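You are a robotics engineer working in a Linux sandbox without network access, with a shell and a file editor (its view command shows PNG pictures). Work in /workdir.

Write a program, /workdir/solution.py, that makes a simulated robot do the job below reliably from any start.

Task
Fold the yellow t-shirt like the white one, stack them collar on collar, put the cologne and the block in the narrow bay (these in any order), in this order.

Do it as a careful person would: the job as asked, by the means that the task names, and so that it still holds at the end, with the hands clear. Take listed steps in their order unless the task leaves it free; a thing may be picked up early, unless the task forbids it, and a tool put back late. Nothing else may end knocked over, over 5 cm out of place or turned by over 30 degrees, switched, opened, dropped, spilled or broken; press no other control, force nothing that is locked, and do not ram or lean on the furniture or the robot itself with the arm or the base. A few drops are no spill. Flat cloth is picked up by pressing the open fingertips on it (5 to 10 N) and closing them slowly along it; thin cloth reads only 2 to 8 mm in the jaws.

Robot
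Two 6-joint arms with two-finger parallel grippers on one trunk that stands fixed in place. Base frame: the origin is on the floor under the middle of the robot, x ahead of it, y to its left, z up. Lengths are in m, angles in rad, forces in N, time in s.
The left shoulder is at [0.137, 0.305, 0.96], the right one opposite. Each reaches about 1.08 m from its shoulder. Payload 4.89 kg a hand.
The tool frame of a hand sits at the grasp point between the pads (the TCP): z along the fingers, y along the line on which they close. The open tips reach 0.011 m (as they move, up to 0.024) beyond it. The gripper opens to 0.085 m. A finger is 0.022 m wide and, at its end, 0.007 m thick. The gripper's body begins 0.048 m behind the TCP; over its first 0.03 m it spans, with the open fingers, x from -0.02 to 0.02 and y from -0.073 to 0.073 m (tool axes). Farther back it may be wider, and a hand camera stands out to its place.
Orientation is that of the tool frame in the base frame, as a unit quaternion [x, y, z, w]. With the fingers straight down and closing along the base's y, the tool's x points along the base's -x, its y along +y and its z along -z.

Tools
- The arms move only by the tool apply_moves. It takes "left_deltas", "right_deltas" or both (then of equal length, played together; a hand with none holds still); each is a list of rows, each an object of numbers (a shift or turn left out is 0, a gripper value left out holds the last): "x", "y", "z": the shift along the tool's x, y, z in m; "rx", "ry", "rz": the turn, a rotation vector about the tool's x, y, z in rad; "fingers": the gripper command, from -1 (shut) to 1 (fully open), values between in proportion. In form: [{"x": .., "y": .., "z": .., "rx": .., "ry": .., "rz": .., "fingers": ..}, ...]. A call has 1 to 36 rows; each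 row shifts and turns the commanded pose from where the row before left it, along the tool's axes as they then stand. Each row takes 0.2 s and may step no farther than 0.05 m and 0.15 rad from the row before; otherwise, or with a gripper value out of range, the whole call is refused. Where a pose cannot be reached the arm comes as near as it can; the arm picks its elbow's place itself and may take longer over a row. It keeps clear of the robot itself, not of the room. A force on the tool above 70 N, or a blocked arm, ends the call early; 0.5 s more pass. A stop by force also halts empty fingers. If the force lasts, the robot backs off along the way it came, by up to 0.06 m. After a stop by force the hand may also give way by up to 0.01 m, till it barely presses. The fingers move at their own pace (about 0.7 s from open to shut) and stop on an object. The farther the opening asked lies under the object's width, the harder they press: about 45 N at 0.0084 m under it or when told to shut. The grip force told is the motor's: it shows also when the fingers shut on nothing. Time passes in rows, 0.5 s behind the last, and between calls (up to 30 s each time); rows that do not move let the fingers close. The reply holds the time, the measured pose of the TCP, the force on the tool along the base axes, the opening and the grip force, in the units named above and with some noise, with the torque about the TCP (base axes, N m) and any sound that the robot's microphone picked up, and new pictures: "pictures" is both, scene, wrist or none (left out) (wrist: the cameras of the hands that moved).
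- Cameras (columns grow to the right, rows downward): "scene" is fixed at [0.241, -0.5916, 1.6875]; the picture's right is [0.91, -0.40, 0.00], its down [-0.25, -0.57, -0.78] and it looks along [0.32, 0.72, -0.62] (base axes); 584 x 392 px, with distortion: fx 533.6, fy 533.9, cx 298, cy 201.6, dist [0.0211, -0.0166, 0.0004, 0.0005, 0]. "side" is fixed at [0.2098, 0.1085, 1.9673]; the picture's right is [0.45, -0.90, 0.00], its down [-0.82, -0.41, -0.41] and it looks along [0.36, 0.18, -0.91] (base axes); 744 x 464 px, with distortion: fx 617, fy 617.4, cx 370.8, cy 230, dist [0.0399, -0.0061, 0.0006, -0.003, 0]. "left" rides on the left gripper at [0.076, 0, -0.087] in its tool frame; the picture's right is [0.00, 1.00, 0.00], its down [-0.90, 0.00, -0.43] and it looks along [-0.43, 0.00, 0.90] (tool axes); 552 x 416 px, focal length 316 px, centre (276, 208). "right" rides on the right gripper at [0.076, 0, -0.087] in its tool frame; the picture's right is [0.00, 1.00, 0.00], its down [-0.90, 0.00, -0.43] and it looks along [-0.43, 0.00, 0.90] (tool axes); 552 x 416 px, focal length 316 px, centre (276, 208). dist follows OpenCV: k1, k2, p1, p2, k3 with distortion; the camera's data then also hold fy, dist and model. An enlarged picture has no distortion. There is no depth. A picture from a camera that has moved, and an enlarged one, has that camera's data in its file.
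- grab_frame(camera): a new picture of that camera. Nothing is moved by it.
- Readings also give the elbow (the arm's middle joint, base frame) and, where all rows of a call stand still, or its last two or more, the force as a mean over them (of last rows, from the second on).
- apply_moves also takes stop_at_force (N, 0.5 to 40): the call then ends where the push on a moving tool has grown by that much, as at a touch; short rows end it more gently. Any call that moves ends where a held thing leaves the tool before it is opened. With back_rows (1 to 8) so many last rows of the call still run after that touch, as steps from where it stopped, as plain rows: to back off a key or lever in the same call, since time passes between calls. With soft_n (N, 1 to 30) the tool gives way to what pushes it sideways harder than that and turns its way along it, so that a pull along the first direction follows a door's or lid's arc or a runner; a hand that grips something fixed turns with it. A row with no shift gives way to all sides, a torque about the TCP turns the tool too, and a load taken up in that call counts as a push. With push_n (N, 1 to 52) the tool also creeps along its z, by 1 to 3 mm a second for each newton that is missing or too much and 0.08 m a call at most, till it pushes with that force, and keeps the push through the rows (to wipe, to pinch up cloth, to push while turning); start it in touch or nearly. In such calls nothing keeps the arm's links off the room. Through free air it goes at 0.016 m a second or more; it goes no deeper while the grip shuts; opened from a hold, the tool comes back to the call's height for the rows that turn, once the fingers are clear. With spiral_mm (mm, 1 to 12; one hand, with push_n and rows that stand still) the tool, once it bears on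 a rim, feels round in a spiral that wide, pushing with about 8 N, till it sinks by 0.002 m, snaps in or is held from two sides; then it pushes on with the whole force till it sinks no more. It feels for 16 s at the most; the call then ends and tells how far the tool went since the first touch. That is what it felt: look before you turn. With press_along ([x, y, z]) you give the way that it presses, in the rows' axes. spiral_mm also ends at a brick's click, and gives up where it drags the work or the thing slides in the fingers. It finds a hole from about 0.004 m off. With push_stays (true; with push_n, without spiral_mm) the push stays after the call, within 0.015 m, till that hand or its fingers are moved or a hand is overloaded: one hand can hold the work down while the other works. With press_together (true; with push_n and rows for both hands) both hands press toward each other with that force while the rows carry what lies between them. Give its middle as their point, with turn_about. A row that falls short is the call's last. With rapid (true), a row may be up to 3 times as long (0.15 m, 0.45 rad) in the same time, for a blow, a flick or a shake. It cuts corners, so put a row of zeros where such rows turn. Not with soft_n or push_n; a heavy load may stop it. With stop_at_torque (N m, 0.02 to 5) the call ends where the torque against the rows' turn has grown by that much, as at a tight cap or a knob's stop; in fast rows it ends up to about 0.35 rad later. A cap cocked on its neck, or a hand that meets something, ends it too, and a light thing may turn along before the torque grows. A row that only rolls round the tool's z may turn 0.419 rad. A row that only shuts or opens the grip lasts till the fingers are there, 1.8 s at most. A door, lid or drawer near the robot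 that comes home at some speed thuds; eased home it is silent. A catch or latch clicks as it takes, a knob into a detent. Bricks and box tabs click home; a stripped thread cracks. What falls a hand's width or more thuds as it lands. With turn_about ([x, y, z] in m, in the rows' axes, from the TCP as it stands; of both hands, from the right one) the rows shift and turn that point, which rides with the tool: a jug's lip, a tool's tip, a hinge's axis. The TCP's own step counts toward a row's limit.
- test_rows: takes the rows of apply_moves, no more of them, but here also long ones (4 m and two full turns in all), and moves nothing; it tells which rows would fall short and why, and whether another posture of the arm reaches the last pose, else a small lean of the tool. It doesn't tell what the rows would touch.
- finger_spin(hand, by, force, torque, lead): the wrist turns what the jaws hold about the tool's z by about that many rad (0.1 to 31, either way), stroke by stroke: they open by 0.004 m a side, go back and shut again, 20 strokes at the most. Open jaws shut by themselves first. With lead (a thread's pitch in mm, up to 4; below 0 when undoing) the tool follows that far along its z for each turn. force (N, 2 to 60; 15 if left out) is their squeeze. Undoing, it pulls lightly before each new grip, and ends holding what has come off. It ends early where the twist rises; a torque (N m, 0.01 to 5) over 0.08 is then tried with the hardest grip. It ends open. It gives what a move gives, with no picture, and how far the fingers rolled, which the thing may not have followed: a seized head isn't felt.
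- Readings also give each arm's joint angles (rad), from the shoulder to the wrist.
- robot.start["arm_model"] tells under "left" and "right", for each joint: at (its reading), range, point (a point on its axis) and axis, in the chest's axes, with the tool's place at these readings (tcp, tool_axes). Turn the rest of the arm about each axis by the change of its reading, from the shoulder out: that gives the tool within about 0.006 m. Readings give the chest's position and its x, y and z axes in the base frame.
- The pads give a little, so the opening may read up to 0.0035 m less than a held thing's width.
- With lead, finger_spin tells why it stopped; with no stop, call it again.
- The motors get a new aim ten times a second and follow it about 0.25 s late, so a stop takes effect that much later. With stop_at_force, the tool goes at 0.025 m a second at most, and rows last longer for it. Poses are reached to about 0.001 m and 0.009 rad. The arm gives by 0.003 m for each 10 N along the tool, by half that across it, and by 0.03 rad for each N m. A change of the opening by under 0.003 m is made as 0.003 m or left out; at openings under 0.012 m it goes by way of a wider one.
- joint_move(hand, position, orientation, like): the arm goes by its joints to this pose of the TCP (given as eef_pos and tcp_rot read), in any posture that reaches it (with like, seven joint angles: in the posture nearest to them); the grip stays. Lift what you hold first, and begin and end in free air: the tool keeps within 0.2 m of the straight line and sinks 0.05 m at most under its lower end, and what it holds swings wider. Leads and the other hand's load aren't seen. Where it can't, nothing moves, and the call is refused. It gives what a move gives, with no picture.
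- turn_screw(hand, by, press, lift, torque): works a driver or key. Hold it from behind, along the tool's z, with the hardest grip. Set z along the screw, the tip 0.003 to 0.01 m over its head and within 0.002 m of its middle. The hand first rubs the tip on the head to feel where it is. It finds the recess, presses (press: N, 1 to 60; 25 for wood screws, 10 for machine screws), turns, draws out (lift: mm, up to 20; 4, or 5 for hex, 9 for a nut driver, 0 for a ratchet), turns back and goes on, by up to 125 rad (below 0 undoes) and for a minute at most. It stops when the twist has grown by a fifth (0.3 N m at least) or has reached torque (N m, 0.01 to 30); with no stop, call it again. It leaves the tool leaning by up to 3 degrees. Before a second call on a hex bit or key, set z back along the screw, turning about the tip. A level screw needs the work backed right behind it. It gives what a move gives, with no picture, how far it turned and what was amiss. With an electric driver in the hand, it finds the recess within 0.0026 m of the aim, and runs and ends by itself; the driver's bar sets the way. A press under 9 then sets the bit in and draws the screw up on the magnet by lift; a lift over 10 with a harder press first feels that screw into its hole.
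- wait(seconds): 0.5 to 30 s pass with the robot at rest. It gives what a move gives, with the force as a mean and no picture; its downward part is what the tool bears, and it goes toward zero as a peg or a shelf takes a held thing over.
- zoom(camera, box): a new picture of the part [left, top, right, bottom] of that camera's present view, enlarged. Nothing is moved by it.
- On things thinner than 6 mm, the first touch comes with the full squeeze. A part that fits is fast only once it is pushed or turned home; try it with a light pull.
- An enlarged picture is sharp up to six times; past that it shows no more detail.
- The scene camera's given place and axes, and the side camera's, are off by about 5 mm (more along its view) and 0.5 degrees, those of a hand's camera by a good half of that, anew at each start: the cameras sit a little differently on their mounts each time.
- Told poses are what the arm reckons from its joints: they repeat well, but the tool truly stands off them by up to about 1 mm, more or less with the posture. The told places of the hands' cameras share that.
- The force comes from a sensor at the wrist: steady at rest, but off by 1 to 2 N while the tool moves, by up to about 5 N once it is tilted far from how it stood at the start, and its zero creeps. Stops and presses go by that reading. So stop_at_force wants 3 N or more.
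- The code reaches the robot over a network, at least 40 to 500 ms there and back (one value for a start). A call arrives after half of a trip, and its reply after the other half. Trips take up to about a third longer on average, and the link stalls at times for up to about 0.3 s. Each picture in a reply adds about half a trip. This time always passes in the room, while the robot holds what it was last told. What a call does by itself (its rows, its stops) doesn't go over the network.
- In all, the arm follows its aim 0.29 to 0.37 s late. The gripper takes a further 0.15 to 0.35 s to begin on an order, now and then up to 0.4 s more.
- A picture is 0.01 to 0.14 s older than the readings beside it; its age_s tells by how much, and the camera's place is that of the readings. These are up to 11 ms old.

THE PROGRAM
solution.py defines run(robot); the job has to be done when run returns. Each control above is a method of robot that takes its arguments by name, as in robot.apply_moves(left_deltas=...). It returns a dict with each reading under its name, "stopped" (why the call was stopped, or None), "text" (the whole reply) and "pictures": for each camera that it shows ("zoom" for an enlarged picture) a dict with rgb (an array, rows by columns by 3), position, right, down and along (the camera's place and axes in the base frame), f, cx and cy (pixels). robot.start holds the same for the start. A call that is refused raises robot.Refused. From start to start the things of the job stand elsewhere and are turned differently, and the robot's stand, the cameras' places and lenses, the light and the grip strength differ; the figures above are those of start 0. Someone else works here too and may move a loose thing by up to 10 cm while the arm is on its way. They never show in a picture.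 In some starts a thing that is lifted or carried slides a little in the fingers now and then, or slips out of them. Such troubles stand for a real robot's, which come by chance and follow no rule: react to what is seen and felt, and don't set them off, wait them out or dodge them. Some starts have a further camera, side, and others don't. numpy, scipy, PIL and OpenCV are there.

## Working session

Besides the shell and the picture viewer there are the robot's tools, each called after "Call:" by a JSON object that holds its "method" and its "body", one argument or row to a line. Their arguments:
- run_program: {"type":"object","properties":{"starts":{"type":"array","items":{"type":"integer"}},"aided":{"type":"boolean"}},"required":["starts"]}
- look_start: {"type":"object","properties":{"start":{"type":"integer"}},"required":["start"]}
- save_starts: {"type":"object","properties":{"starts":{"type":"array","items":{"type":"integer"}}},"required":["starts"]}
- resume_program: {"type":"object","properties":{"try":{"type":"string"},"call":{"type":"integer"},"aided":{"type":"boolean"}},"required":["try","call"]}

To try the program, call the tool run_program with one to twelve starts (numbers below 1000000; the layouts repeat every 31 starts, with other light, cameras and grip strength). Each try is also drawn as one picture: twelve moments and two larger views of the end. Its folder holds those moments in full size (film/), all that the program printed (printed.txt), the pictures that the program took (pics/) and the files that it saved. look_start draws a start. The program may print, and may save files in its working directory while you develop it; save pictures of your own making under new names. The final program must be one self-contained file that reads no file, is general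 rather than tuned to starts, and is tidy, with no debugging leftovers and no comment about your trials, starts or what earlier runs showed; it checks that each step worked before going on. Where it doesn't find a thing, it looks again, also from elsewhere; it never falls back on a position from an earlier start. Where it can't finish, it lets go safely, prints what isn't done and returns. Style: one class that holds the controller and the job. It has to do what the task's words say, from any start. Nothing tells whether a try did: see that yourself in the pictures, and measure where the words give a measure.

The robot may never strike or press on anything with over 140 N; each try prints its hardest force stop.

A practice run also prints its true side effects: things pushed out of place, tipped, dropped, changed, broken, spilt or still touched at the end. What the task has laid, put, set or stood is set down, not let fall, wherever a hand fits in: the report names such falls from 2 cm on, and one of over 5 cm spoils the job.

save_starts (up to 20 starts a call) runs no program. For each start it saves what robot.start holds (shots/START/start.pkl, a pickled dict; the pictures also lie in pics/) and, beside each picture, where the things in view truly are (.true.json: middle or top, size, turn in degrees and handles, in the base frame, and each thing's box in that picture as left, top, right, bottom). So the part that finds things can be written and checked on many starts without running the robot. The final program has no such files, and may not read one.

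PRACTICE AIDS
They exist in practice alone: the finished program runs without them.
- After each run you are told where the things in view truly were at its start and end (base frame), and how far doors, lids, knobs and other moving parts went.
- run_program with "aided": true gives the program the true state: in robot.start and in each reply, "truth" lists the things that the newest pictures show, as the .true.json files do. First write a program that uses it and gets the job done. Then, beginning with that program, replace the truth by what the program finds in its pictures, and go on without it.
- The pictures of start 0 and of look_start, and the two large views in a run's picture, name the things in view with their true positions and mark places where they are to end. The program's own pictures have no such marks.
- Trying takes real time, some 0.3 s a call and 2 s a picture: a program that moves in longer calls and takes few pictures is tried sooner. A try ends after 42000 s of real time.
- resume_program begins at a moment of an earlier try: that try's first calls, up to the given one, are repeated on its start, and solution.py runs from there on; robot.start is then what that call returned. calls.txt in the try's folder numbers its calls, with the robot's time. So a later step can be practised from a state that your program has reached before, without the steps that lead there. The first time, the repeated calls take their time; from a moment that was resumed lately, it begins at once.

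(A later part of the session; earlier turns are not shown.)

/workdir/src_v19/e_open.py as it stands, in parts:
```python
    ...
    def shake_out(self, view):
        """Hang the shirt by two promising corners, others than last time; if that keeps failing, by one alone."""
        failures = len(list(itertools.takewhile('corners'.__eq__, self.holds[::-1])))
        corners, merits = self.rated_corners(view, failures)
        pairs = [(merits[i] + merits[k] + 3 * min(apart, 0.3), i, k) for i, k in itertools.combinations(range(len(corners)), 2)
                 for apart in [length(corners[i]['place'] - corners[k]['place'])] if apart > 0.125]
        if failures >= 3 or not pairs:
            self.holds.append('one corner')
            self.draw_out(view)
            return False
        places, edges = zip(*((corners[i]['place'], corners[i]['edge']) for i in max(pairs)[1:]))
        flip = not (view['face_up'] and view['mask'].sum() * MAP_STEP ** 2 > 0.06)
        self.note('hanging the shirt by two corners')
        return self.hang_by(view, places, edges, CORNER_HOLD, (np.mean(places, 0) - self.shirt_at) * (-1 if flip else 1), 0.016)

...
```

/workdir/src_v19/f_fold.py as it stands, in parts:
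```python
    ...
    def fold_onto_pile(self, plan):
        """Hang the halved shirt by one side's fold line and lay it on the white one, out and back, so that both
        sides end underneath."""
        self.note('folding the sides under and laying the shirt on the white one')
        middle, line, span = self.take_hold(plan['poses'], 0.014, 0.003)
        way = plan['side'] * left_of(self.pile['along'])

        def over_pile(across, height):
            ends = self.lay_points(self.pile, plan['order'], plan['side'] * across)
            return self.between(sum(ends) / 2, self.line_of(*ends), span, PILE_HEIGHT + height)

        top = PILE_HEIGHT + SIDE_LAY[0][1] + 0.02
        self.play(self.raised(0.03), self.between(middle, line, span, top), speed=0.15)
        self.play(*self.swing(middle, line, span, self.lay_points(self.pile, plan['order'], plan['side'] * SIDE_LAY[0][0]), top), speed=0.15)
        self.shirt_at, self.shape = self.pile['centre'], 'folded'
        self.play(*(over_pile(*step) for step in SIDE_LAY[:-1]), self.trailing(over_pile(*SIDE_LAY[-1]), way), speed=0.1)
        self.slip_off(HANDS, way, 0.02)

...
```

Call:
{"method": "run_program", "body": {
  "starts": [33,40,42,48,55,59,34,36,38,43,47,57],
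  "aided": true
}}

```text
start 33: the program ran to its end; ended at 542 s after 217 calls; force stops 0; side effects: none; picture: runs/022_start33/film.png
truly, at the start (base frame, m): yellow t-shirt middle [0.8, -0.295, 0.766], its own corners (two of the hem, then the upper outer ends) [[0.816, -0.284, 0.741], [0.749, -0.28, 0.741], [0.707, -0.278, 0.745], [0.898, -0.281, 0.741]], the middle of its top edge [0.704, -0.231, 0.741], 24% lying open; cologne middle [0.903, -0.535, 0.785], turned -105.0 degrees; narrow bay top [0.58, -0.099, 0.744], turned 64.0 degrees; block middle [1.014, -0.369, 0.76], turned 32.0 degrees; folded white t-shirt middle [0.659, 0.06, 0.754], turned -26.0 degrees; teal gift tray middle [0.642, 0.026, 0.757], turned -26.0 degrees
truly, at the end (base frame, m): yellow t-shirt middle [0.652, 0.046, 0.78], its own corners (two of the hem, then the upper outer ends) [[0.67, 0.141, 0.77], [0.703, 0.11, 0.766], [0.613, 0.079, 0.766], [0.668, 0.063, 0.773]], the middle of its top edge [0.698, 0.15, 0.766], 27% lying open; cologne middle [0.536, -0.078, 0.789], turned -24.0 degrees; narrow bay top [0.58, -0.099, 0.744], turned 64.0 degrees; block middle [0.627, -0.119, 0.764], turned 64.0 degrees

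start 40: the program ran to its end; ended at 569 s after 223 calls; force stops 0; side effects: none; picture: runs/022_start40/film.png
truly, at the start (base frame, m): yellow t-shirt middle [0.839, -0.382, 0.766], its own corners (two of the hem, then the upper outer ends) [[0.858, -0.378, 0.741], [0.798, -0.347, 0.741], [0.76, -0.329, 0.745], [0.934, -0.408, 0.741]], the middle of its top edge [0.777, -0.285, 0.741], 24% lying open; cologne middle [1.01, -0.535, 0.785], turned -94.0 degrees; narrow bay top [0.462, -0.187, 0.744], turned 52.0 degrees; block middle [0.901, -0.519, 0.76], turned -46.0 degrees; folded white t-shirt middle [0.57, -0.046, 0.754], turned -38.0 degrees; teal gift tray middle [0.547, -0.075, 0.757], turned -38.0 degrees
truly, at the end (base frame, m): yellow t-shirt middle [0.568, -0.052, 0.779], its own corners (two of the hem, then the upper outer ends) [[0.615, 0.044, 0.776], [0.63, 0.005, 0.766], [0.546, -0.004, 0.766], [0.611, -0.076, 0.777]], the middle of its top edge [0.623, 0.037, 0.789], 27% lying open; cologne middle [0.422, -0.155, 0.789], turned -28.0 degrees; narrow bay top [0.462, -0.187, 0.744], turned 52.0 degrees; block middle [0.501, -0.214, 0.764], turned 53.0 degrees

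start 42: the program ran to its end; ended at 546 s after 209 calls; force stops 0; side effects: none; picture: runs/022_start42/film.png
truly, at the start (base frame, m): yellow t-shirt middle [0.842, -0.241, 0.766], its own corners (two of the hem, then the upper outer ends) [[0.861, -0.239, 0.741], [0.806, -0.201, 0.741], [0.771, -0.178, 0.745], [0.933, -0.279, 0.741]], the middle of its top edge [0.793, -0.137, 0.741], 24% lying open; cologne middle [0.953, -0.435, 0.785], turned 93.0 degrees; narrow bay top [0.584, -0.085, 0.744], turned 55.0 degrees; block middle [1.069, -0.543, 0.76], turned -117.0 degrees; teal gift tray middle [0.664, 0.03, 0.757], turned -35.0 degrees; folded white t-shirt middle [0.685, 0.061, 0.754], turned -35.0 degrees
truly, at the end (base frame, m): yellow t-shirt middle [0.674, 0.052, 0.779], its own corners (two of the hem, then the upper outer ends) [[0.706, 0.146, 0.769], [0.736, 0.104, 0.768], [0.652, 0.103, 0.767], [0.705, 0.071, 0.787]], the middle of its top edge [0.728, 0.15, 0.766], 27% lying open; cologne middle [0.544, -0.046, 0.789], turned -169.0 degrees; narrow bay top [0.585, -0.082, 0.744], turned 56.0 degrees; block middle [0.624, -0.109, 0.764], turned -123.0 degrees

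start 48: the program ran to its end; ended at 507 s after 215 calls; force stops 0; side effects: none; picture: runs/022_start48/film.png
truly, at the start (base frame, m): yellow t-shirt middle [0.729, 0.511, 0.766], its own corners (two of the hem, then the upper outer ends) [[0.747, 0.519, 0.741], [0.682, 0.536, 0.741], [0.641, 0.545, 0.745], [0.828, 0.507, 0.741]], the middle of its top edge [0.647, 0.592, 0.741], 24% lying open; cologne middle [0.85, 0.201, 0.785], turned 54.0 degrees; narrow bay top [0.495, 0.654, 0.744], turned 59.0 degrees; block middle [0.883, 0.293, 0.76], turned 105.0 degrees; teal gift tray middle [0.568, 0.774, 0.757], turned -31.0 degrees; folded white t-shirt middle [0.587, 0.806, 0.754], turned -31.0 degrees
truly, at the end (base frame, m): yellow t-shirt middle [0.577, 0.795, 0.781], its own corners (two of the hem, then the upper outer ends) [[0.639, 0.851, 0.77], [0.631, 0.799, 0.789], [0.584, 0.823, 0.774], [0.629, 0.78, 0.766]], the middle of its top edge [0.618, 0.899, 0.769], 26% lying open; cologne middle [0.451, 0.68, 0.789], turned 104.0 degrees; narrow bay top [0.495, 0.653, 0.744], turned 58.0 degrees; block middle [0.537, 0.627, 0.764], turned 148.0 degrees; toy car middle [0.58, -0.523, 0.831], turned -126.0 degrees; box lid middle [0.424, -0.679, 0.897], turned -135.0 degrees; gift box middle [0.424, -0.679, 0.848], turned -135.0 degrees; ball of jute twine middle [0.735, -0.368, 0.837], turned -117.0 degrees

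start 55: the program ran to its end; ended at 510 s after 200 calls; force stops 0; side effects: none; picture: runs/022_start55/film.png
truly, at the start (base frame, m): yellow t-shirt middle [0.897, -0.222, 0.766], its own corners (two of the hem, then the upper outer ends) [[0.916, -0.221, 0.741], [0.862, -0.181, 0.741], [0.828, -0.157, 0.745], [0.986, -0.264, 0.741]], the middle of its top edge [0.851, -0.116, 0.741], 24% lying open; cologne middle [0.74, -0.45, 0.785], turned -38.0 degrees; narrow bay top [0.717, 0.095, 0.744], turned 8.0 degrees; block middle [0.823, -0.579, 0.76], turned 61.0 degrees; teal gift tray middle [0.855, 0.114, 0.757], turned -82.0 degrees
truly, at the end (base frame, m): yellow t-shirt middle [0.881, 0.126, 0.781], its own corners (two of the hem, then the upper outer ends) [[0.954, 0.089, 0.766], [0.958, 0.124, 0.776], [0.882, 0.17, 0.776], [0.929, 0.096, 0.766]], the middle of its top edge [0.989, 0.13, 0.769], 25% lying open; cologne middle [0.707, 0.149, 0.789], turned -9.0 degrees; narrow bay top [0.716, 0.095, 0.744], turned 8.0 degrees; block middle [0.722, 0.049, 0.764], turned 98.0 degrees

start 59: the program ran to its end; ended at 596 s after 212 calls; force stops 0; side effects: none; picture: runs/022_start59/film.png
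truly, at the start (base frame, m): yellow t-shirt middle [0.836, -0.194, 0.766], its own corners (two of the hem, then the upper outer ends) [[0.855, -0.194, 0.741], [0.803, -0.153, 0.741], [0.77, -0.127, 0.745], [0.924, -0.24, 0.741]], the middle of its top edge [0.795, -0.087, 0.741], 24% lying open; cologne middle [0.861, -0.415, 0.785], turned -13.0 degrees; narrow bay top [0.779, 0.137, 0.744], turned 11.0 degrees; block middle [0.686, -0.47, 0.76], turned -51.0 degrees
truly, at the end (base frame, m): yellow t-shirt middle [0.889, -0.061, 0.77], its own corners (two of the hem, then the upper outer ends) [[0.848, -0.024, 0.741], [0.907, -0.111, 0.741], [0.958, -0.058, 0.741], [0.886, -0.003, 0.754]], the middle of its top edge [0.93, -0.095, 0.781], 17% lying open; cologne middle [0.796, 0.318, 0.785], turned 33.0 degrees; narrow bay top [0.761, 0.118, 0.744], turned 11.0 degrees; block middle [0.673, 0.317, 0.76], turned -49.0 degrees

start 34: the program ran to its end; ended at 467 s after 193 calls; force stops 0; side effects: none; picture: runs/022_start34/film.png
truly, at the start (base frame, m): yellow t-shirt middle [0.656, 0.36, 0.766], its own corners (two of the hem, then the upper outer ends) [[0.675, 0.364, 0.741], [0.615, 0.394, 0.741], [0.577, 0.413, 0.745], [0.751, 0.334, 0.741]], the middle of its top edge [0.594, 0.457, 0.741], 24% lying open; cologne middle [0.712, 0.202, 0.785], turned 88.0 degrees; narrow bay top [0.32, 0.626, 0.744], turned 39.0 degrees; block middle [0.86, 0.076, 0.76], turned 57.0 degrees; teal gift tray middle [0.429, 0.713, 0.757], turned -51.0 degrees; folded white t-shirt middle [0.458, 0.737, 0.754], turned -51.0 degrees
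truly, at the end (base frame, m): yellow t-shirt middle [0.434, 0.74, 0.778], its own corners (two of the hem, then the upper outer ends) [[0.502, 0.803, 0.769], [0.508, 0.784, 0.771], [0.427, 0.783, 0.775], [0.483, 0.71, 0.766]], the middle of its top edge [0.502, 0.829, 0.775], 27% lying open; cologne middle [0.339, 0.589, 0.789], turned 128.0 degrees; narrow bay top [0.314, 0.628, 0.744], turned 37.0 degrees; block middle [0.278, 0.667, 0.764], turned -53.0 degrees; toy car middle [0.58, -0.594, 0.831], turned -126.0 degrees; box lid middle [0.424, -0.75, 0.897], turned -135.0 degrees; ball of jute twine middle [0.735, -0.439, 0.837], turned -117.0 degrees; gift box middle [0.424, -0.75, 0.848], turned -135.0 degrees; teal gift tray middle [0.426, 0.713, 0.757], turned -53.0 degrees

start 36: the program ran to its end; ended at 445 s after 196 calls; force stops 0; side effects: none; picture: runs/022_start36/film.png
truly, at the start (base frame, m): yellow t-shirt middle [0.716, 0.385, 0.766], its own corners (two of the hem, then the upper outer ends) [[0.735, 0.386, 0.741], [0.681, 0.426, 0.741], [0.647, 0.451, 0.745], [0.805, 0.343, 0.741]], the middle of its top edge [0.671, 0.491, 0.741], 24% lying open; cologne middle [0.727, 0.227, 0.785], turned 76.0 degrees; narrow bay top [0.447, 0.635, 0.744], turned 59.0 degrees; block middle [0.84, 0.237, 0.76], turned 114.0 degrees; teal gift tray middle [0.518, 0.756, 0.757], turned -31.0 degrees; folded white t-shirt middle [0.537, 0.789, 0.754], turned -31.0 degrees
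truly, at the end (base frame, m): yellow t-shirt middle [0.505, 0.781, 0.78], its own corners (two of the hem, then the upper outer ends) [[0.563, 0.819, 0.772], [0.566, 0.835, 0.771], [0.489, 0.817, 0.775], [0.564, 0.787, 0.766]], the middle of its top edge [0.542, 0.893, 0.767], 26% lying open; cologne middle [0.395, 0.668, 0.789], turned 116.0 degrees; narrow bay top [0.442, 0.639, 0.744], turned 60.0 degrees; block middle [0.483, 0.619, 0.764], turned 61.0 degrees; toy car middle [0.615, -0.559, 0.831], turned -126.0 degrees; box lid middle [0.459, -0.714, 0.897], turned -135.0 degrees; gift box middle [0.459, -0.714, 0.848], turned -135.0 degrees; ball of jute twine middle [0.771, -0.403, 0.837], turned -117.0 degrees

start 38: the program ran to its end; ended at 439 s after 176 calls; force stops 0; side effects: none; picture: runs/022_start38/film.png
truly, at the start (base frame, m): yellow t-shirt middle [0.812, 0.408, 0.766], its own corners (two of the hem, then the upper outer ends) [[0.831, 0.409, 0.741], [0.777, 0.448, 0.741], [0.743, 0.473, 0.745], [0.902, 0.366, 0.741]], the middle of its top edge [0.767, 0.514, 0.741], 24% lying open; cologne middle [0.958, 0.132, 0.785], turned -160.0 degrees; narrow bay top [0.362, 0.603, 0.744], turned 43.0 degrees; block middle [0.849, 0.252, 0.76], turned 152.0 degrees; toy car middle [0.615, -0.559, 0.831], turned -126.0 degrees; box lid middle [0.459, -0.714, 0.897], turned -135.0 degrees; teal gift tray middle [0.464, 0.699, 0.757], turned -47.0 degrees; folded white t-shirt middle [0.491, 0.725, 0.754], turned -47.0 degrees; gift box middle [0.459, -0.714, 0.848], turned -135.0 degrees; ball of jute twine middle [0.771, -0.403, 0.837], turned -117.0 degrees
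truly, at the end (base frame, m): yellow t-shirt middle [0.476, 0.715, 0.78], its own corners (two of the hem, then the upper outer ends) [[0.53, 0.754, 0.769], [0.56, 0.742, 0.779], [0.48, 0.752, 0.774], [0.527, 0.7, 0.768]], the middle of its top edge [0.544, 0.793, 0.77], 26% lying open; cologne middle [0.397, 0.566, 0.789], turned -120.0 degrees; narrow bay top [0.363, 0.604, 0.744], turned 43.0 degrees; block middle [0.328, 0.64, 0.764], turned -137.0 degrees; toy car middle [0.615, -0.559, 0.831], turned -126.0 degrees; box lid middle [0.459, -0.714, 0.897], turned -135.0 degrees; gift box middle [0.459, -0.714, 0.848], turned -135.0 degrees; ball of jute twine middle [0.771, -0.403, 0.837], turned -117.0 degrees; teal gift tray middle [0.465, 0.7, 0.757], turned -47.0 degrees; folded white t-shirt middle [0.489, 0.726, 0.754], turned -46.0 degrees

start 43: the program ran to its end; ended at 615 s after 205 calls; force stops 0; side effects: none; picture: runs/022_start43/film.png
truly, at the start (base frame, m): yellow t-shirt middle [0.754, -0.282, 0.766], its own corners (two of the hem, then the upper outer ends) [[0.768, -0.269, 0.741], [0.701, -0.273, 0.741], [0.659, -0.275, 0.745], [0.849, -0.258, 0.741]], the middle of its top edge [0.652, -0.229, 0.741], 24% lying open; cologne middle [0.812, -0.451, 0.785], turned -12.0 degrees; narrow bay top [0.48, -0.101, 0.744], turned 60.0 degrees; block middle [1.016, -0.53, 0.76], turned 67.0 degrees; teal gift tray middle [0.549, 0.021, 0.757], turned -30.0 degrees; folded white t-shirt middle [0.568, 0.054, 0.754], turned -30.0 degrees
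truly, at the end (base frame, m): yellow t-shirt middle [0.57, 0.034, 0.782], its own corners (two of the hem, then the upper outer ends) [[0.614, 0.099, 0.77], [0.599, 0.097, 0.767], [0.539, 0.087, 0.766], [0.618, 0.04, 0.774]], the middle of its top edge [0.615, 0.143, 0.766], 26% lying open; cologne middle [0.439, -0.076, 0.789], turned -72.0 degrees; narrow bay top [0.48, -0.101, 0.744], turned 60.0 degrees; block middle [0.525, -0.126, 0.764], turned 150.0 degrees

start 47: the program ran to its end; ended at 550 s after 213 calls; force stops 0; side effects: none; picture: runs/022_start47/film.png
truly, at the start (base frame, m): yellow t-shirt middle [0.813, -0.336, 0.766], its own corners (two of the hem, then the upper outer ends) [[0.831, -0.343, 0.741], [0.797, -0.285, 0.741], [0.775, -0.249, 0.745], [0.879, -0.409, 0.741]], the middle of its top edge [0.813, -0.221, 0.741], 24% lying open; cologne middle [0.781, -0.472, 0.785], turned 14.0 degrees; narrow bay top [0.72, 0.093, 0.744], turned 5.0 degrees; block middle [0.701, -0.556, 0.76], turned -151.0 degrees; teal gift tray middle [0.859, 0.106, 0.757], turned -85.0 degrees; folded white t-shirt middle [0.897, 0.109, 0.754], turned -85.0 degrees
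truly, at the end (base frame, m): yellow t-shirt middle [0.902, 0.108, 0.779], its own corners (two of the hem, then the upper outer ends) [[1.016, 0.134, 0.772], [0.996, 0.084, 0.766], [0.941, 0.114, 0.778], [0.898, 0.067, 0.766]], the middle of its top edge [1.006, 0.154, 0.784], 26% lying open; cologne middle [0.726, 0.14, 0.789], turned 85.0 degrees; narrow bay top [0.724, 0.091, 0.744], turned 4.0 degrees; block middle [0.73, 0.04, 0.764], turned -176.0 degrees

start 57: the program ran to its end; ended at 319 s after 115 calls; force stops 0; side effects: none; picture: runs/022_start57/film.png
truly, at the start (base frame, m): yellow t-shirt middle [0.756, -0.204, 0.766], its own corners (two of the hem, then the upper outer ends) [[0.773, -0.213, 0.741], [0.747, -0.151, 0.741], [0.73, -0.113, 0.745], [0.811, -0.286, 0.741]], the middle of its top edge [0.771, -0.09, 0.741], 24% lying open; cologne middle [0.869, -0.534, 0.785], turned 1.0 degrees; narrow bay top [0.753, 0.065, 0.744], turned -7.0 degrees; block middle [0.722, -0.554, 0.76], turned 71.0 degrees; teal gift tray middle [0.892, 0.049, 0.757], turned -97.0 degrees; folded white t-shirt middle [0.93, 0.045, 0.754], turned -97.0 degrees
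truly, at the end (base frame, m): yellow t-shirt middle [0.822, -0.296, 0.748], its own corners (two of the hem, then the upper outer ends) [[0.935, -0.432, 0.743], [0.661, -0.317, 0.75], [0.654, -0.258, 0.741], [1.033, -0.379, 0.741]], the middle of its top edge [0.791, -0.401, 0.746], 51% lying open; cologne middle [0.842, -0.766, 0.785], turned -17.0 degrees; narrow bay top [0.753, 0.065, 0.744], turned -7.0 degrees; block middle [0.726, -0.788, 0.76], turned 54.0 degrees
```

```bash
cd /workdir/runs; for d in 022*; do echo "== $d"; grep -v "  see\|  fit\| at \[\|hangs" $d/log.txt | cut -c1-170 | awk '{printf "%s\n",$0}' | sed 's/hanging the shirt by/H/; s/folding the sides under and laying the shirt on the white one/W/' | grep -v "pinch\|order\|moving\|putting"; done
```

```text
== 022_start33
   18|  16 the table is 0.740 m high
  104| 164 H two corners
  104| 165 pulling the shirt within reach of both hands
  125| 450 H two corners
  170|1175 H two corners
  210|1600 H two corners
  262|2214   flat: top 0.45 sides 14.32 hem 7.42 chest 5.61 waist 0.32
  262|2214 H its shoulders
  302|2542   flat: top 0.63 sides 1.76 hem 0.78 chest 0.00 waist 1.52
  302|2542 H its shoulders
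  347|3015   flat: top 0.66 sides 0.04 hem 0.76 chest 0.00 waist 0.00
  347|3015 folding the shirt in two
  383|3451 FELL SHORT right now [ 0.629 -0.429  1.    -0.07   0.08   0.001  0.085] want [ 0.42  -0.42   1.04  -0.     0.     0.     0.085] 'clock: 383.3\nleft_eef_pos: [0
  383|3452 STOP stopped (left hand): the arm was blocked (arm near the other arm); the commanded pose is now the measured one w 26 64
  384|3453 STOP stopped in row 1 (left hand): the arm was blocked (arm near the other arm); the commanded pose is now the measured one w 26 64
  392|3462   halved: length 0.13 fold 0.14 top 0.39 chest 0.00
  401|3473 W
  447|4134   folded: edges 0.24 size 0.36 jutting 0.37 middle 0.29 collar 0.08 chest 0.00
  542|4218 the job is done
== 022_start34
   19|  18 the table is 0.740 m high
   99| 144 H two corners
  138| 777 FELL SHORT left now [ 0.546  0.461  1.013 -0.058  0.048  0.015  0.085] want [ 0.42   0.42   1.04  -0.     0.     0.     0.085] 'clock: 137.5\nleft_eef_pos: [0.
  138| 778 STOP stopped (left hand): the arm was blocked (hand on the other arm); the commanded pose is now the measured one w 77 40
  148| 790   flat: top 0.88 sides 13.97 hem 7.30 chest 0.65 waist 0.34
  148| 790 H its shoulders
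  190|1436   flat: top 1.06 sides 2.79 hem 0.62 chest 0.00 waist 0.33
  190|1436 H its hem
  231|1797   flat: top 0.69 sides 0.02 hem 0.19 chest 0.00 waist 0.00
  231|1797 folding the shirt in two
  273|2244   halved: length 0.24 fold 0.09 top 0.25 chest 0.00
  282|2251 sliding the tray
  310|2280   halved: length 0.20 fold 0.10 top 0.26 chest 0.00
  313|2285 W
  361|2824   folded: edges 0.20 size 0.20 jutting 0.10 middle 0.16 collar 0.18 chest 0.00
  363|2826 sliding the tray
  467|3135 the job is done
== 022_start36
   19|  17 the table is 0.740 m high
  103| 162 H two corners
  141| 828 FELL SHORT left now [ 0.569  0.476  1.008 -0.092  0.122  0.028  0.085] want [0.42  0.42  1.04  0.    0.    0.    0.085] 'clock: 140.6\nleft_eef_pos: [0.566, 0.
  156| 846 H its shoulders
  156| 846 pulling the shirt within reach of both hands
  179|1220   flat: top 1.05 sides 14.70 hem 7.76 chest 2.70 waist 0.55
  179|1220 H its shoulders
  218|1626   flat: top 0.70 sides 0.51 hem 0.89 chest 0.05 waist 0.11
  218|1626 folding the shirt in two
  262|2150   halved: length 0.17 fold 0.40 top 0.49 chest 0.00
  270|2157 sliding the tray
  302|2190   halved: length 0.15 fold 0.34 top 0.48 chest 0.00
  305|2194 W
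  341|2663 FELL SHORT right now [0.429 0.535 0.931 0.685 0.192 0.505 0.085] want [ 0.42  -0.42   1.04   0.     0.     0.     0.085] 'clock: 340.6\nleft_eef_pos: [0.525, 0
  348|2670   folded: edges 0.48 size 0.53 jutting 0.35 middle 0.60 collar 0.01 chest 0.00
  350|2671 sliding the tray
  445|2942 the job is done
== 022_start38
   20|  15 the table is 0.740 m high
  113| 161 H two corners
  161| 693 H its shoulders
  209|1462   flat: top 0.84 sides 0.37 hem 0.57 chest 0.00 waist 0.00
  209|1462 folding the shirt in two
  251|1876   halved: length 0.96 fold 0.11 top 0.65 chest 0.00
  261|1885 sliding the tray
  283|1909   halved: length 0.92 fold 0.11 top 0.65 chest 0.00
  288|1913 W
  341|2638   folded: edges 0.48 size 0.14 jutting 0.20 middle 0.04 collar 0.36 chest 0.00
  343|2639 sliding the tray
  439|2789 the job is done
== 022_start40
   20|  15 the table is 0.740 m high
  109| 154 H two corners
  109| 154 pulling the shirt within reach of both hands
  128| 379 H two corners
  170| 987 H two corners
  213|1591 H two corners
  253|2024 H its shoulders
  287|2468 H its hem
  327|2755 H its shoulders
  378|3258   flat: top 0.75 sides 0.18 hem 0.23 chest 0.00 waist 0.48
  378|3258 folding the shirt in two
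  419|3603   halved: length 0.25 fold 0.09 top 0.11 chest 0.00
  422|3607 W
  475|4264   folded: edges 0.14 size 0.07 jutting 0.32 middle 0.05 collar 0.02 chest 0.00
  569|4339 the job is done
== 022_start42
   27|  21 the table is 0.740 m high
   52| 108 sliding the tray
  159| 206 H two corners
  207| 920   flat: top 0.95 sides 14.30 hem 7.64 chest 2.58 waist 0.67
  207| 920 H its shoulders
  248|1543 H two corners
  288|1889 H its hem
  325|2279   flat: top 0.44 sides 0.39 hem 0.33 chest 0.00 waist 0.00
  325|2279 folding the shirt in two
  362|2554   halved: length 0.03 fold 0.12 top 0.32 chest 0.00
  369|2560 W
  423|3375   folded: edges 0.49 size 0.44 jutting 0.54 middle 0.12 collar 0.39 chest 0.00
  425|3377 sliding the tray
  546|3489 the job is done
== 022_start43
   20|  16 the table is 0.740 m high
  128| 183 H two corners
  176| 903   flat: top 0.31 sides 13.52 hem 7.04 chest 5.99 waist 0.76
  176| 903 H its shoulders
  206|1477 the hold on the shirt was lost
  206|1477   widths 0.3 2.1 z 0.42 0.42
  227|1651 H two corners
  276|2185 H its shoulders
  338|2679 H its hem
  384|3183   flat: top 0.56 sides 0.23 hem 0.29 chest 0.00 waist 0.00
  384|3183 folding the shirt in two
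  436|3755   halved: length 0.23 fold 0.16 top 0.09 chest 0.00
  445|3764 W
  510|4500   folded: edges 0.57 size 0.62 jutting 0.48 middle 0.03 collar 0.21 chest 0.02
  614|4585 the job is done
== 022_start47
   28|  22 the table is 0.740 m high
  101| 156 H two corners
  145| 668   flat: top 0.69 sides 13.71 hem 7.14 chest 1.61 waist 1.18
  145| 668 H its shoulders
  191|1369 H its shoulders
  233|1799 H its hem
  272|2181   flat: top 0.63 sides 0.69 hem 0.39 chest 0.00 waist 0.00
  272|2181 folding the shirt in two
  308|2445   halved: length 0.39 fold 0.19 top 0.11 chest 0.00
  320|2456 sliding the tray
  346|2478   halved: length 0.39 fold 0.18 top 0.12 chest 0.01
  354|2485 W
  410|3322   folded: edges 0.52 size 0.17 jutting 0.35 middle 0.22 collar 0.26 chest 0.54
  412|3324 sliding the tray
  550|3489 the job is done
== 022_start48
   19|  15 the table is 0.740 m high
   94| 107 H two corners
  140| 585   flat: top 1.30 sides 13.68 hem 7.23 chest 2.26 waist 0.91
  140| 585 H its shoulders
  140| 586 pulling the shirt within reach of both hands
  162| 745   flat: top 1.42 sides 14.15 hem 7.29 chest 3.07 waist 1.16
  162| 745 H its shoulders
  207|1463   flat: top 0.50 sides 1.11 hem 0.91 chest 4.02 waist 0.00
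  207|1463 H its hem
  253|1846   flat: top 0.60 sides 0.80 hem 0.48 chest 1.60 waist 0.33
  253|1846 H its shoulders
  298|2339   flat: top 0.70 sides 0.06 hem 0.30 chest 0.00 waist 0.00
  298|2339 folding the shirt in two
  336|2636   halved: length 0.79 fold 0.09 top 0.78 chest 0.00
  343|2642 sliding the tray
  364|2663   halved: length 0.77 fold 0.07 top 0.78 chest 0.00
  367|2666 W
  418|3470   folded: edges 0.43 size 0.41 jutting 0.34 middle 0.22 collar 0.26 chest 0.00
  420|3472 sliding the tray
  507|3664 the job is done
== 022_start55
   26|  19 the table is 0.739 m high
  100| 161 H two corners
  142| 640 H its shoulders
  197|1547 H its hem
  241|1898   flat: top 0.68 sides 0.07 hem 0.68 chest 0.11 waist 0.01
  241|1898 folding the shirt in two
  279|2320   halved: length 0.37 fold 0.08 top 0.20 chest 0.00
  291|2330 sliding the tray
  314|2350   halved: length 0.41 fold 0.08 top 0.21 chest 0.00
  321|2357 W
  375|3033   folded: edges 0.41 size 0.35 jutting 0.35 middle 0.22 collar 0.34 chest 0.00
  376|3034 sliding the tray
  510|3162 the job is done
== 022_start57
   28|  21 the table is 0.740 m high
  109| 157 H two corners
  155| 763   flat: top 1.01 sides 14.09 hem 7.11 chest 1.78 waist 0.81
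  155| 763 H its shoulders
  211|1651 H its hem
  256|2117   flat: top 0.53 sides 0.30 hem 0.70 chest 0.00 waist 0.00
  256|2117 folding the shirt in two
  291|2447 FELL SHORT left now [ 0.716 -0.15   0.903 -0.13  -0.127 -0.482  0.085] want [0.42  0.42  1.04  0.    0.    0.    0.085] 'clock: 290.6\nleft_eef_pos: [0.719, -0
  296|2453   halved: length 0.23 fold 0.12 top 0.42 chest 0.00
  314|2466 stopping: the tray with the white t-shirt was not found
  314|2466   widths 25.7 85.3 z 0.32 0.30
  319|2469 not done: fold the yellow t-shirt and stack it on the white one; leave the tray in its place; put the cologne into the bay; put the block into the bay
== 022_start59
   28|  21 the table is 0.740 m high
  150| 204 H two corners
  193| 763   flat: top 1.17 sides 13.96 hem 7.26 chest 4.19 waist 0.51
  193| 763 H its shoulders
  240|1525 H two corners
  288|1937   flat: top 0.71 sides 1.19 hem 1.82 chest 0.06 waist 0.02
  288|1937 H its shoulders
  337|2450   flat: top 2.54 sides 0.22 hem 1.00 chest 0.21 waist 0.02
  337|2450 H two corners
  381|2778   flat: top 4.49 sides 0.11 hem 0.26 chest 0.00 waist 0.00
  381|2778 H its hem
  414|3225 FELL SHORT right now [ 0.578 -0.434  1.008 -0.493 -0.002  0.     0.085] want [ 0.42  -0.42   1.04  -0.     0.     0.     0.085] 'clock: 414.1\nleft_eef_pos: [0
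  428|3238   flat: top 0.83 sides 0.48 hem 0.54 chest 0.00 waist 0.00
  428|3238 folding the shirt in two
  460|3609 FELL SHORT right now [ 0.619 -0.409  1.    -0.21   0.105  0.178  0.085] want [ 0.42  -0.42   1.04  -0.     0.     0.     0.085] 'clock: 459.8\nleft_eef_pos: [0
  472|3620   halved: length 0.00 fold 0.31 top 0.36 chest 0.00
  484|3631 sliding the tray
  507|3650   halved: length 0.08 fold 0.37 top 0.35 chest 0.00
  515|3658 W
  566|4174 drawing the shirt out by one corner
  592|4443 stopping: real time is up
  592|4443   widths 40.3 85.1 z 0.12 0.30
  596|4460 not done: fold the yellow t-shirt and stack it on the white one; leave the tray in its place; put the cologne into the bay; put the block into the bay
```

```bash
cd /workdir/dev; L=""; for d in ../runs/022*; do n=$(grep -B1 "folded:" $d/log.txt | grep -o "see[0-9]*" | head -1); [ -n "$n" ] && L="$L ${d#../runs/}/$n"; done; echo $L; tail -12 ../runs/022_start59/log.txt | cut -c1-200; cat t_end.py; python3 t_end.py 400 4 $L 022_start59/see11
```

```text
022_start33/see10 022_start34/see08 022_start36/see08 022_start38/see07 022_start40/see11 022_start42/see08 022_start43/see09 022_start47/see09 022_start48/see10 022_start55/see08
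  507|3650   see10 area 0.0725 (0.52, 0.765) call 176
  507|3650   fit halved 0.61 P
  507|3650   halved: length 0.08 fold 0.37 top 0.35 chest 0.00
  515|3658   order 1 side 1
  515|3658 folding the sides under and laying the shirt on the white one
  528|3803   pinch l z5 t0.0 w3 F3 r z7 t0.4 w2 F4
  563|4172   see11 area 0.0394 (0.28, 0.828) call 204
  566|4174 drawing the shirt out by one corner
  580|4299   pinch l z31 t0.2 w4 F2
  592|4443 stopping: real time is up
  592|4443   widths 40.3 85.1 z 0.12 0.30
  596|4460 not done: fold the yellow t-shirt and stack it on the white one; leave the tray in its place; put the cologne into the bay; put the block into the bay
from lib import *
import os
# usage: t_end.py px cols run/seeNN ... : rectifies the last hand picture before that call into the pile's frame
def pile_map(j,p,h,size=0.32):
    t=(np.arange(int(size*1000))+.5)*.001-size/2; U,V=np.meshgrid(t,-t); g=j.pile['centre']+U[...,None]*j.pile['along']+V[...,None]*left_of(j.pile['along'])
    return j.rectify(p,g,j.z+h),U,V
if __name__=='__main__':
  ims=[];labs=[]
  for a in sys.argv[3:]:
    f='/workdir/runs/'+a+'.pkl'; j,v,d=loadsee(f); R=os.path.dirname(f)
    calls=[l.split() for l in open(R+'/calls.txt')]; n=sum(c[-1] in('grab_frame','zoom') for c in calls[:d['call']])
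    fs=[x for x in sorted(glob.glob(R+'/pics/*.png')) if '/000_' not in x][:n]; p=loadpic([x for x in fs if x.endswith(('left.png','right.png'))][-1])
    (rgb,ok),U,V=pile_map(j,p,0.04); m=largest(j.coloured(rgb,'yellow')); L,W=j.pile['size']/2
    print(a,'eye',j.within(j.pile,p['position'][:2]),'u',np.array([U[m].min()+L,U[m].max()-L]),'v',np.array([V[m].min()+W,V[m].max()-W]),j.pile['size'],'top',d['truth']['top_z'] if d['truth'] else '')
    im=cv2.resize(bgr(rgb*190/np.median(rgb[m][:,0])),(int(sys.argv[1]),)*2); k=int(sys.argv[1])/0.32
    cv2.rectangle(im,(int((.16-L)*k),int((.16-W)*k)),(int((.16+L)*k),int((.16+W)*k)),(255,0,0),1); ims.append(im); labs.append(a)
  sheet(ims,'/workdir/view/a.png',int(sys.argv[2]),labels=labs)
022_start33/see10 eye [0.006 0.06 ] u [-0.007  0.003] v [-0.005 -0.001] [0.227 0.186] top 0.817
022_start34/see08 eye [ 0.006 -0.019] u [-0.003 -0.004] v [ 0. -0.] [0.228 0.19 ] top 0.802
022_start36/see08 eye [ 0.018 -0.011] u [-0.001  0.012] v [-0.001 -0.01 ] [0.224 0.186] top 0.805
022_start38/see07 eye [-0.015  0.014] u [-0.012 -0.008] v [0.002 0.001] [0.227 0.189] top 0.812
022_start40/see11 eye [-0.018  0.005] u [-0.001  0.004] v [-0.002 -0.001] [0.224 0.186] top 0.809
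022_start42/see08 eye [-0.006  0.018] u [-0.013 -0.001] v [ 0.002 -0.   ] [0.223 0.186] top 0.814
022_start43/see09 eye [0.005 0.02 ] u [-0.015  0.001] v [-0.003 -0.005] [0.225 0.186] top 0.82
022_start47/see09 eye [-0.171  0.058] u [0.011 0.009] v [-0.001 -0.004] [0.224 0.186] top 0.806
022_start48/see10 eye [-0.013  0.015] u [-0.01  -0.002] v [0.006 0.001] [0.226 0.188] top 0.807
022_start55/see08 eye [-0.17   0.058] u [0.006 0.004] v [0.008 0.001] [0.227 0.187] top 0.808
022_start59/see11 eye [-0.209  0.12 ] u [-0.038  0.018] v [0.007 0.008] [0.223 0.184] top 0.828
```

View /workdir/view/a.png

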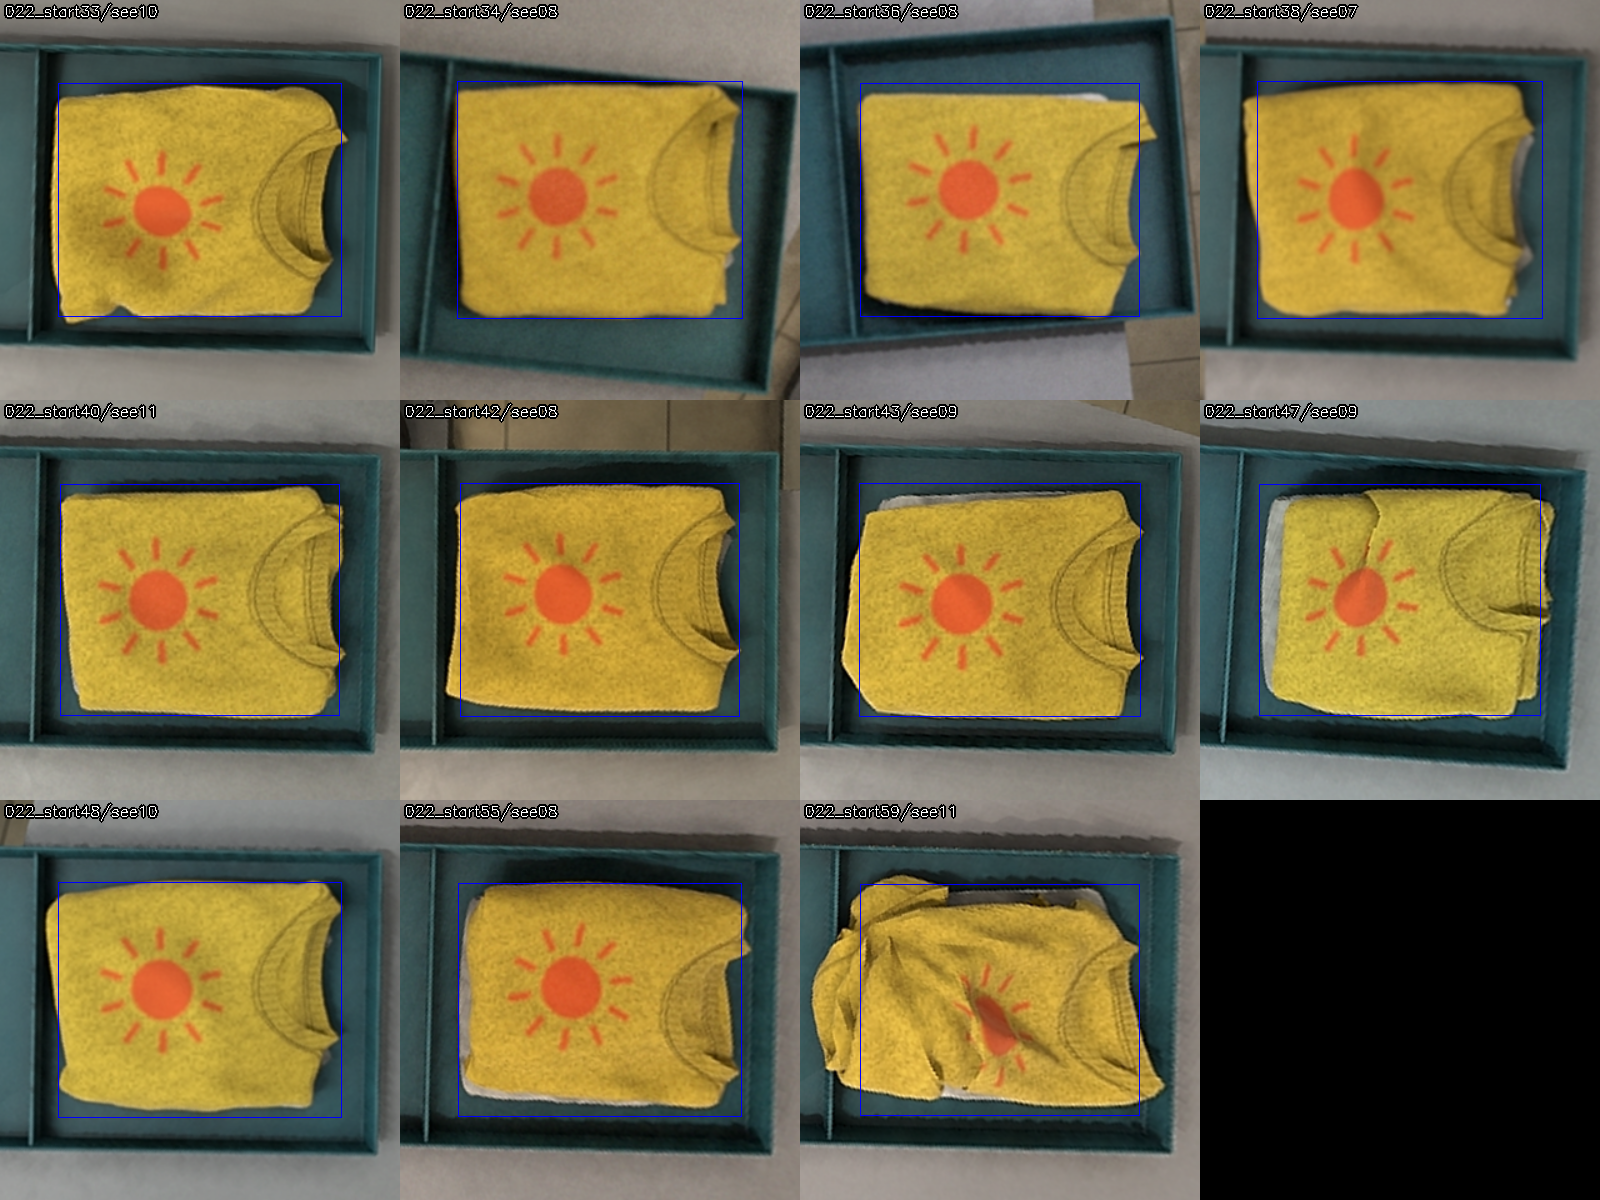

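```bash
cd /workdir/runs; grep -H "FELL" 022*/log.txt | cut -c1-400; echo; tail -14 022_start57/log.txt | cut -c1-200; tail -32 022_start57/calls.txt | cut -c1-150; ls 022_start57 022_start57/pics | tail -30
```

```text
022_start33/log.txt:  383|3451 FELL SHORT right now [ 0.629 -0.429  1.    -0.07   0.08   0.001  0.085] want [ 0.42  -0.42   1.04  -0.     0.     0.     0.085] 'clock: 383.3\nleft_eef_pos: [0.6441, -0.385, 0.8552]\nleft_tcp_rot: [0.085, 0.982, -0.125, 0.117]\nleft_force: [0.3, 0.3, 0.1]\nleft_wrist_torque: [-0.03, 0.04, -0.01]\nleft_grip_width: 0.0264\nleft_finger_'
022_start34/log.txt:  138| 777 FELL SHORT left now [ 0.546  0.461  1.013 -0.058  0.048  0.015  0.085] want [ 0.42   0.42   1.04  -0.     0.     0.     0.085] 'clock: 137.5\nleft_eef_pos: [0.5448, 0.4607, 1.0374]\nleft_tcp_rot: [0.029, 0.999, 0.008, 0.024]\nleft_force: [1.5, 2.5, -0.5]\nleft_wrist_torque: [-0.07, 0.09, 0.06]\nleft_grip_width: 0.0768\nleft_finger_f'
022_start36/log.txt:  141| 828 FELL SHORT left now [ 0.569  0.476  1.008 -0.092  0.122  0.028  0.085] want [0.42  0.42  1.04  0.    0.    0.    0.085] 'clock: 140.6\nleft_eef_pos: [0.566, 0.4756, 1.0314]\nleft_tcp_rot: [0.046, 0.997, 0.017, 0.06]\nleft_force: [-0.3, 0.1, 0.5]\nleft_wrist_torque: [0.01, 0.01, 0.01]\nleft_grip_width: 0.0731\nleft_finger_forc'
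022_start36/log.txt:  341|2663 FELL SHORT right now [0.429 0.535 0.931 0.685 0.192 0.505 0.085] want [ 0.42  -0.42   1.04   0.     0.     0.     0.085] 'clock: 340.6\nleft_eef_pos: [0.525, 0.6147, 0.8852]\nleft_tcp_rot: [-0.335, 0.941, 0.004, 0.05]\nleft_force: [0.5, 0.0, -0.1]\nleft_wrist_torque: [-0.01, 0.09, 0.0]\nleft_grip_width: 0.0264\nleft_finger_for'
022_start57/log.txt:  291|2447 FELL SHORT left now [ 0.716 -0.15   0.903 -0.13  -0.127 -0.482  0.085] want [0.42  0.42  1.04  0.    0.    0.    0.085] 'clock: 290.6\nleft_eef_pos: [0.719, -0.1392, 0.9245]\nleft_tcp_rot: [0.063, 0.967, -0.242, -0.047]\nleft_force: [-1.0, 1.2, 0.8]\nleft_wrist_torque: [-0.1, -0.1, 0.08]\nleft_grip_width: 0.0257\nleft_finger_'
022_start59/log.txt:  414|3225 FELL SHORT right now [ 0.578 -0.434  1.008 -0.493 -0.002  0.     0.085] want [ 0.42  -0.42   1.04  -0.     0.     0.     0.085] 'clock: 414.1\nleft_eef_pos: [0.6396, -0.4093, 0.8596]\nleft_tcp_rot: [0.625, 0.748, -0.056, 0.216]\nleft_force: [0.6, -1.6, 1.0]\nleft_wrist_torque: [0.29, 0.12, 0.01]\nleft_grip_width: 0.0396\nleft_finger_'
022_start59/log.txt:  460|3609 FELL SHORT right now [ 0.619 -0.409  1.    -0.21   0.105  0.178  0.085] want [ 0.42  -0.42   1.04  -0.     0.     0.     0.085] 'clock: 459.8\nleft_eef_pos: [0.6515, -0.2513, 0.8574]\nleft_tcp_rot: [0.252, 0.938, 0.213, 0.107]\nleft_force: [-1.3, -1.5, -0.6]\nleft_wrist_torque: [0.23, -0.21, 0.02]\nleft_grip_width: 0.0259\nleft_finge'

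  236|1914 the shirt hangs 0.27 m wide
  256|2117   see05 area 0.1306 (0.88, 0.774) call 90
  256|2117   fit flat 0.42 P
  256|2117   flat: top 0.53 sides 0.30 hem 0.70 chest 0.00 waist 0.00
  256|2117 folding the shirt in two
  277|2283   pinch l z4 t0.1 w4 F2 r z3 t0.0 w4 F3
  282|2353 the shirt hangs 0.28 m wide
  291|2447 FELL SHORT left now [ 0.716 -0.15   0.903 -0.13  -0.127 -0.482  0.085] want [0.42  0.42  1.04  0.    0.    0.    0.085] 'clock: 290.6\nleft_eef_pos: [0.719, -0.1392, 0.9245]\nleft_tcp_rot: 
  296|2453   see06 area 0.0718 (0.51, 0.768) call 103
  296|2453   fit halved 0.67 P
  296|2453   halved: length 0.23 fold 0.12 top 0.42 chest 0.00
  314|2466 stopping: the tray with the white t-shirt was not found
  314|2466   widths 25.7 85.3 z 0.32 0.30
  319|2469 not done: fold the yellow t-shirt and stack it on the white one; leave the tray in its place; put the cologne into the bay; put the block into the bay
84 249.5 s apply_moves
85 252.7 s apply_moves
86 253.0 s grab_frame
87 253.7 s zoom
88 256.0 s apply_moves
89 256.4 s grab_frame
90 257.0 s zoom
91 265.3 s apply_moves
92 266.9 s apply_moves
93 268.4 s apply_moves
94 277.0 s apply_moves
95 280.1 s apply_moves
96 282.1 s apply_moves
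97 286.7 s apply_moves
98 289.0 s apply_moves
99 290.6 s apply_moves
100 293.1 s joint_move
101 296.3 s apply_moves
102 296.6 s grab_frame
103 297.3 s zoom
104 301.2 s apply_moves
105 304.8 s apply_moves
106 305.1 s grab_frame
107 307.1 s apply_moves
108 307.6 s grab_frame
109 309.6 s apply_moves
110 309.9 s grab_frame
111 311.9 s apply_moves
112 312.3 s grab_frame
113 314.5 s apply_moves
114 314.9 s grab_frame
115 318.9 s apply_moves
094_right.json
094_right.png
095_zoom.json
095_zoom.png
097_right.json
097_right.png
098_zoom.json
098_zoom.png
112_right.json
112_right.png
113_zoom.json
113_zoom.png
115_right.json
115_right.png
116_zoom.json
116_zoom.png
131_right.json
131_right.png
132_zoom.json
132_zoom.png
135_left.json
135_left.png
137_left.json
137_left.png
139_left.json
139_left.png
142_left.json
142_left.png
144_left.json
144_left.png
```

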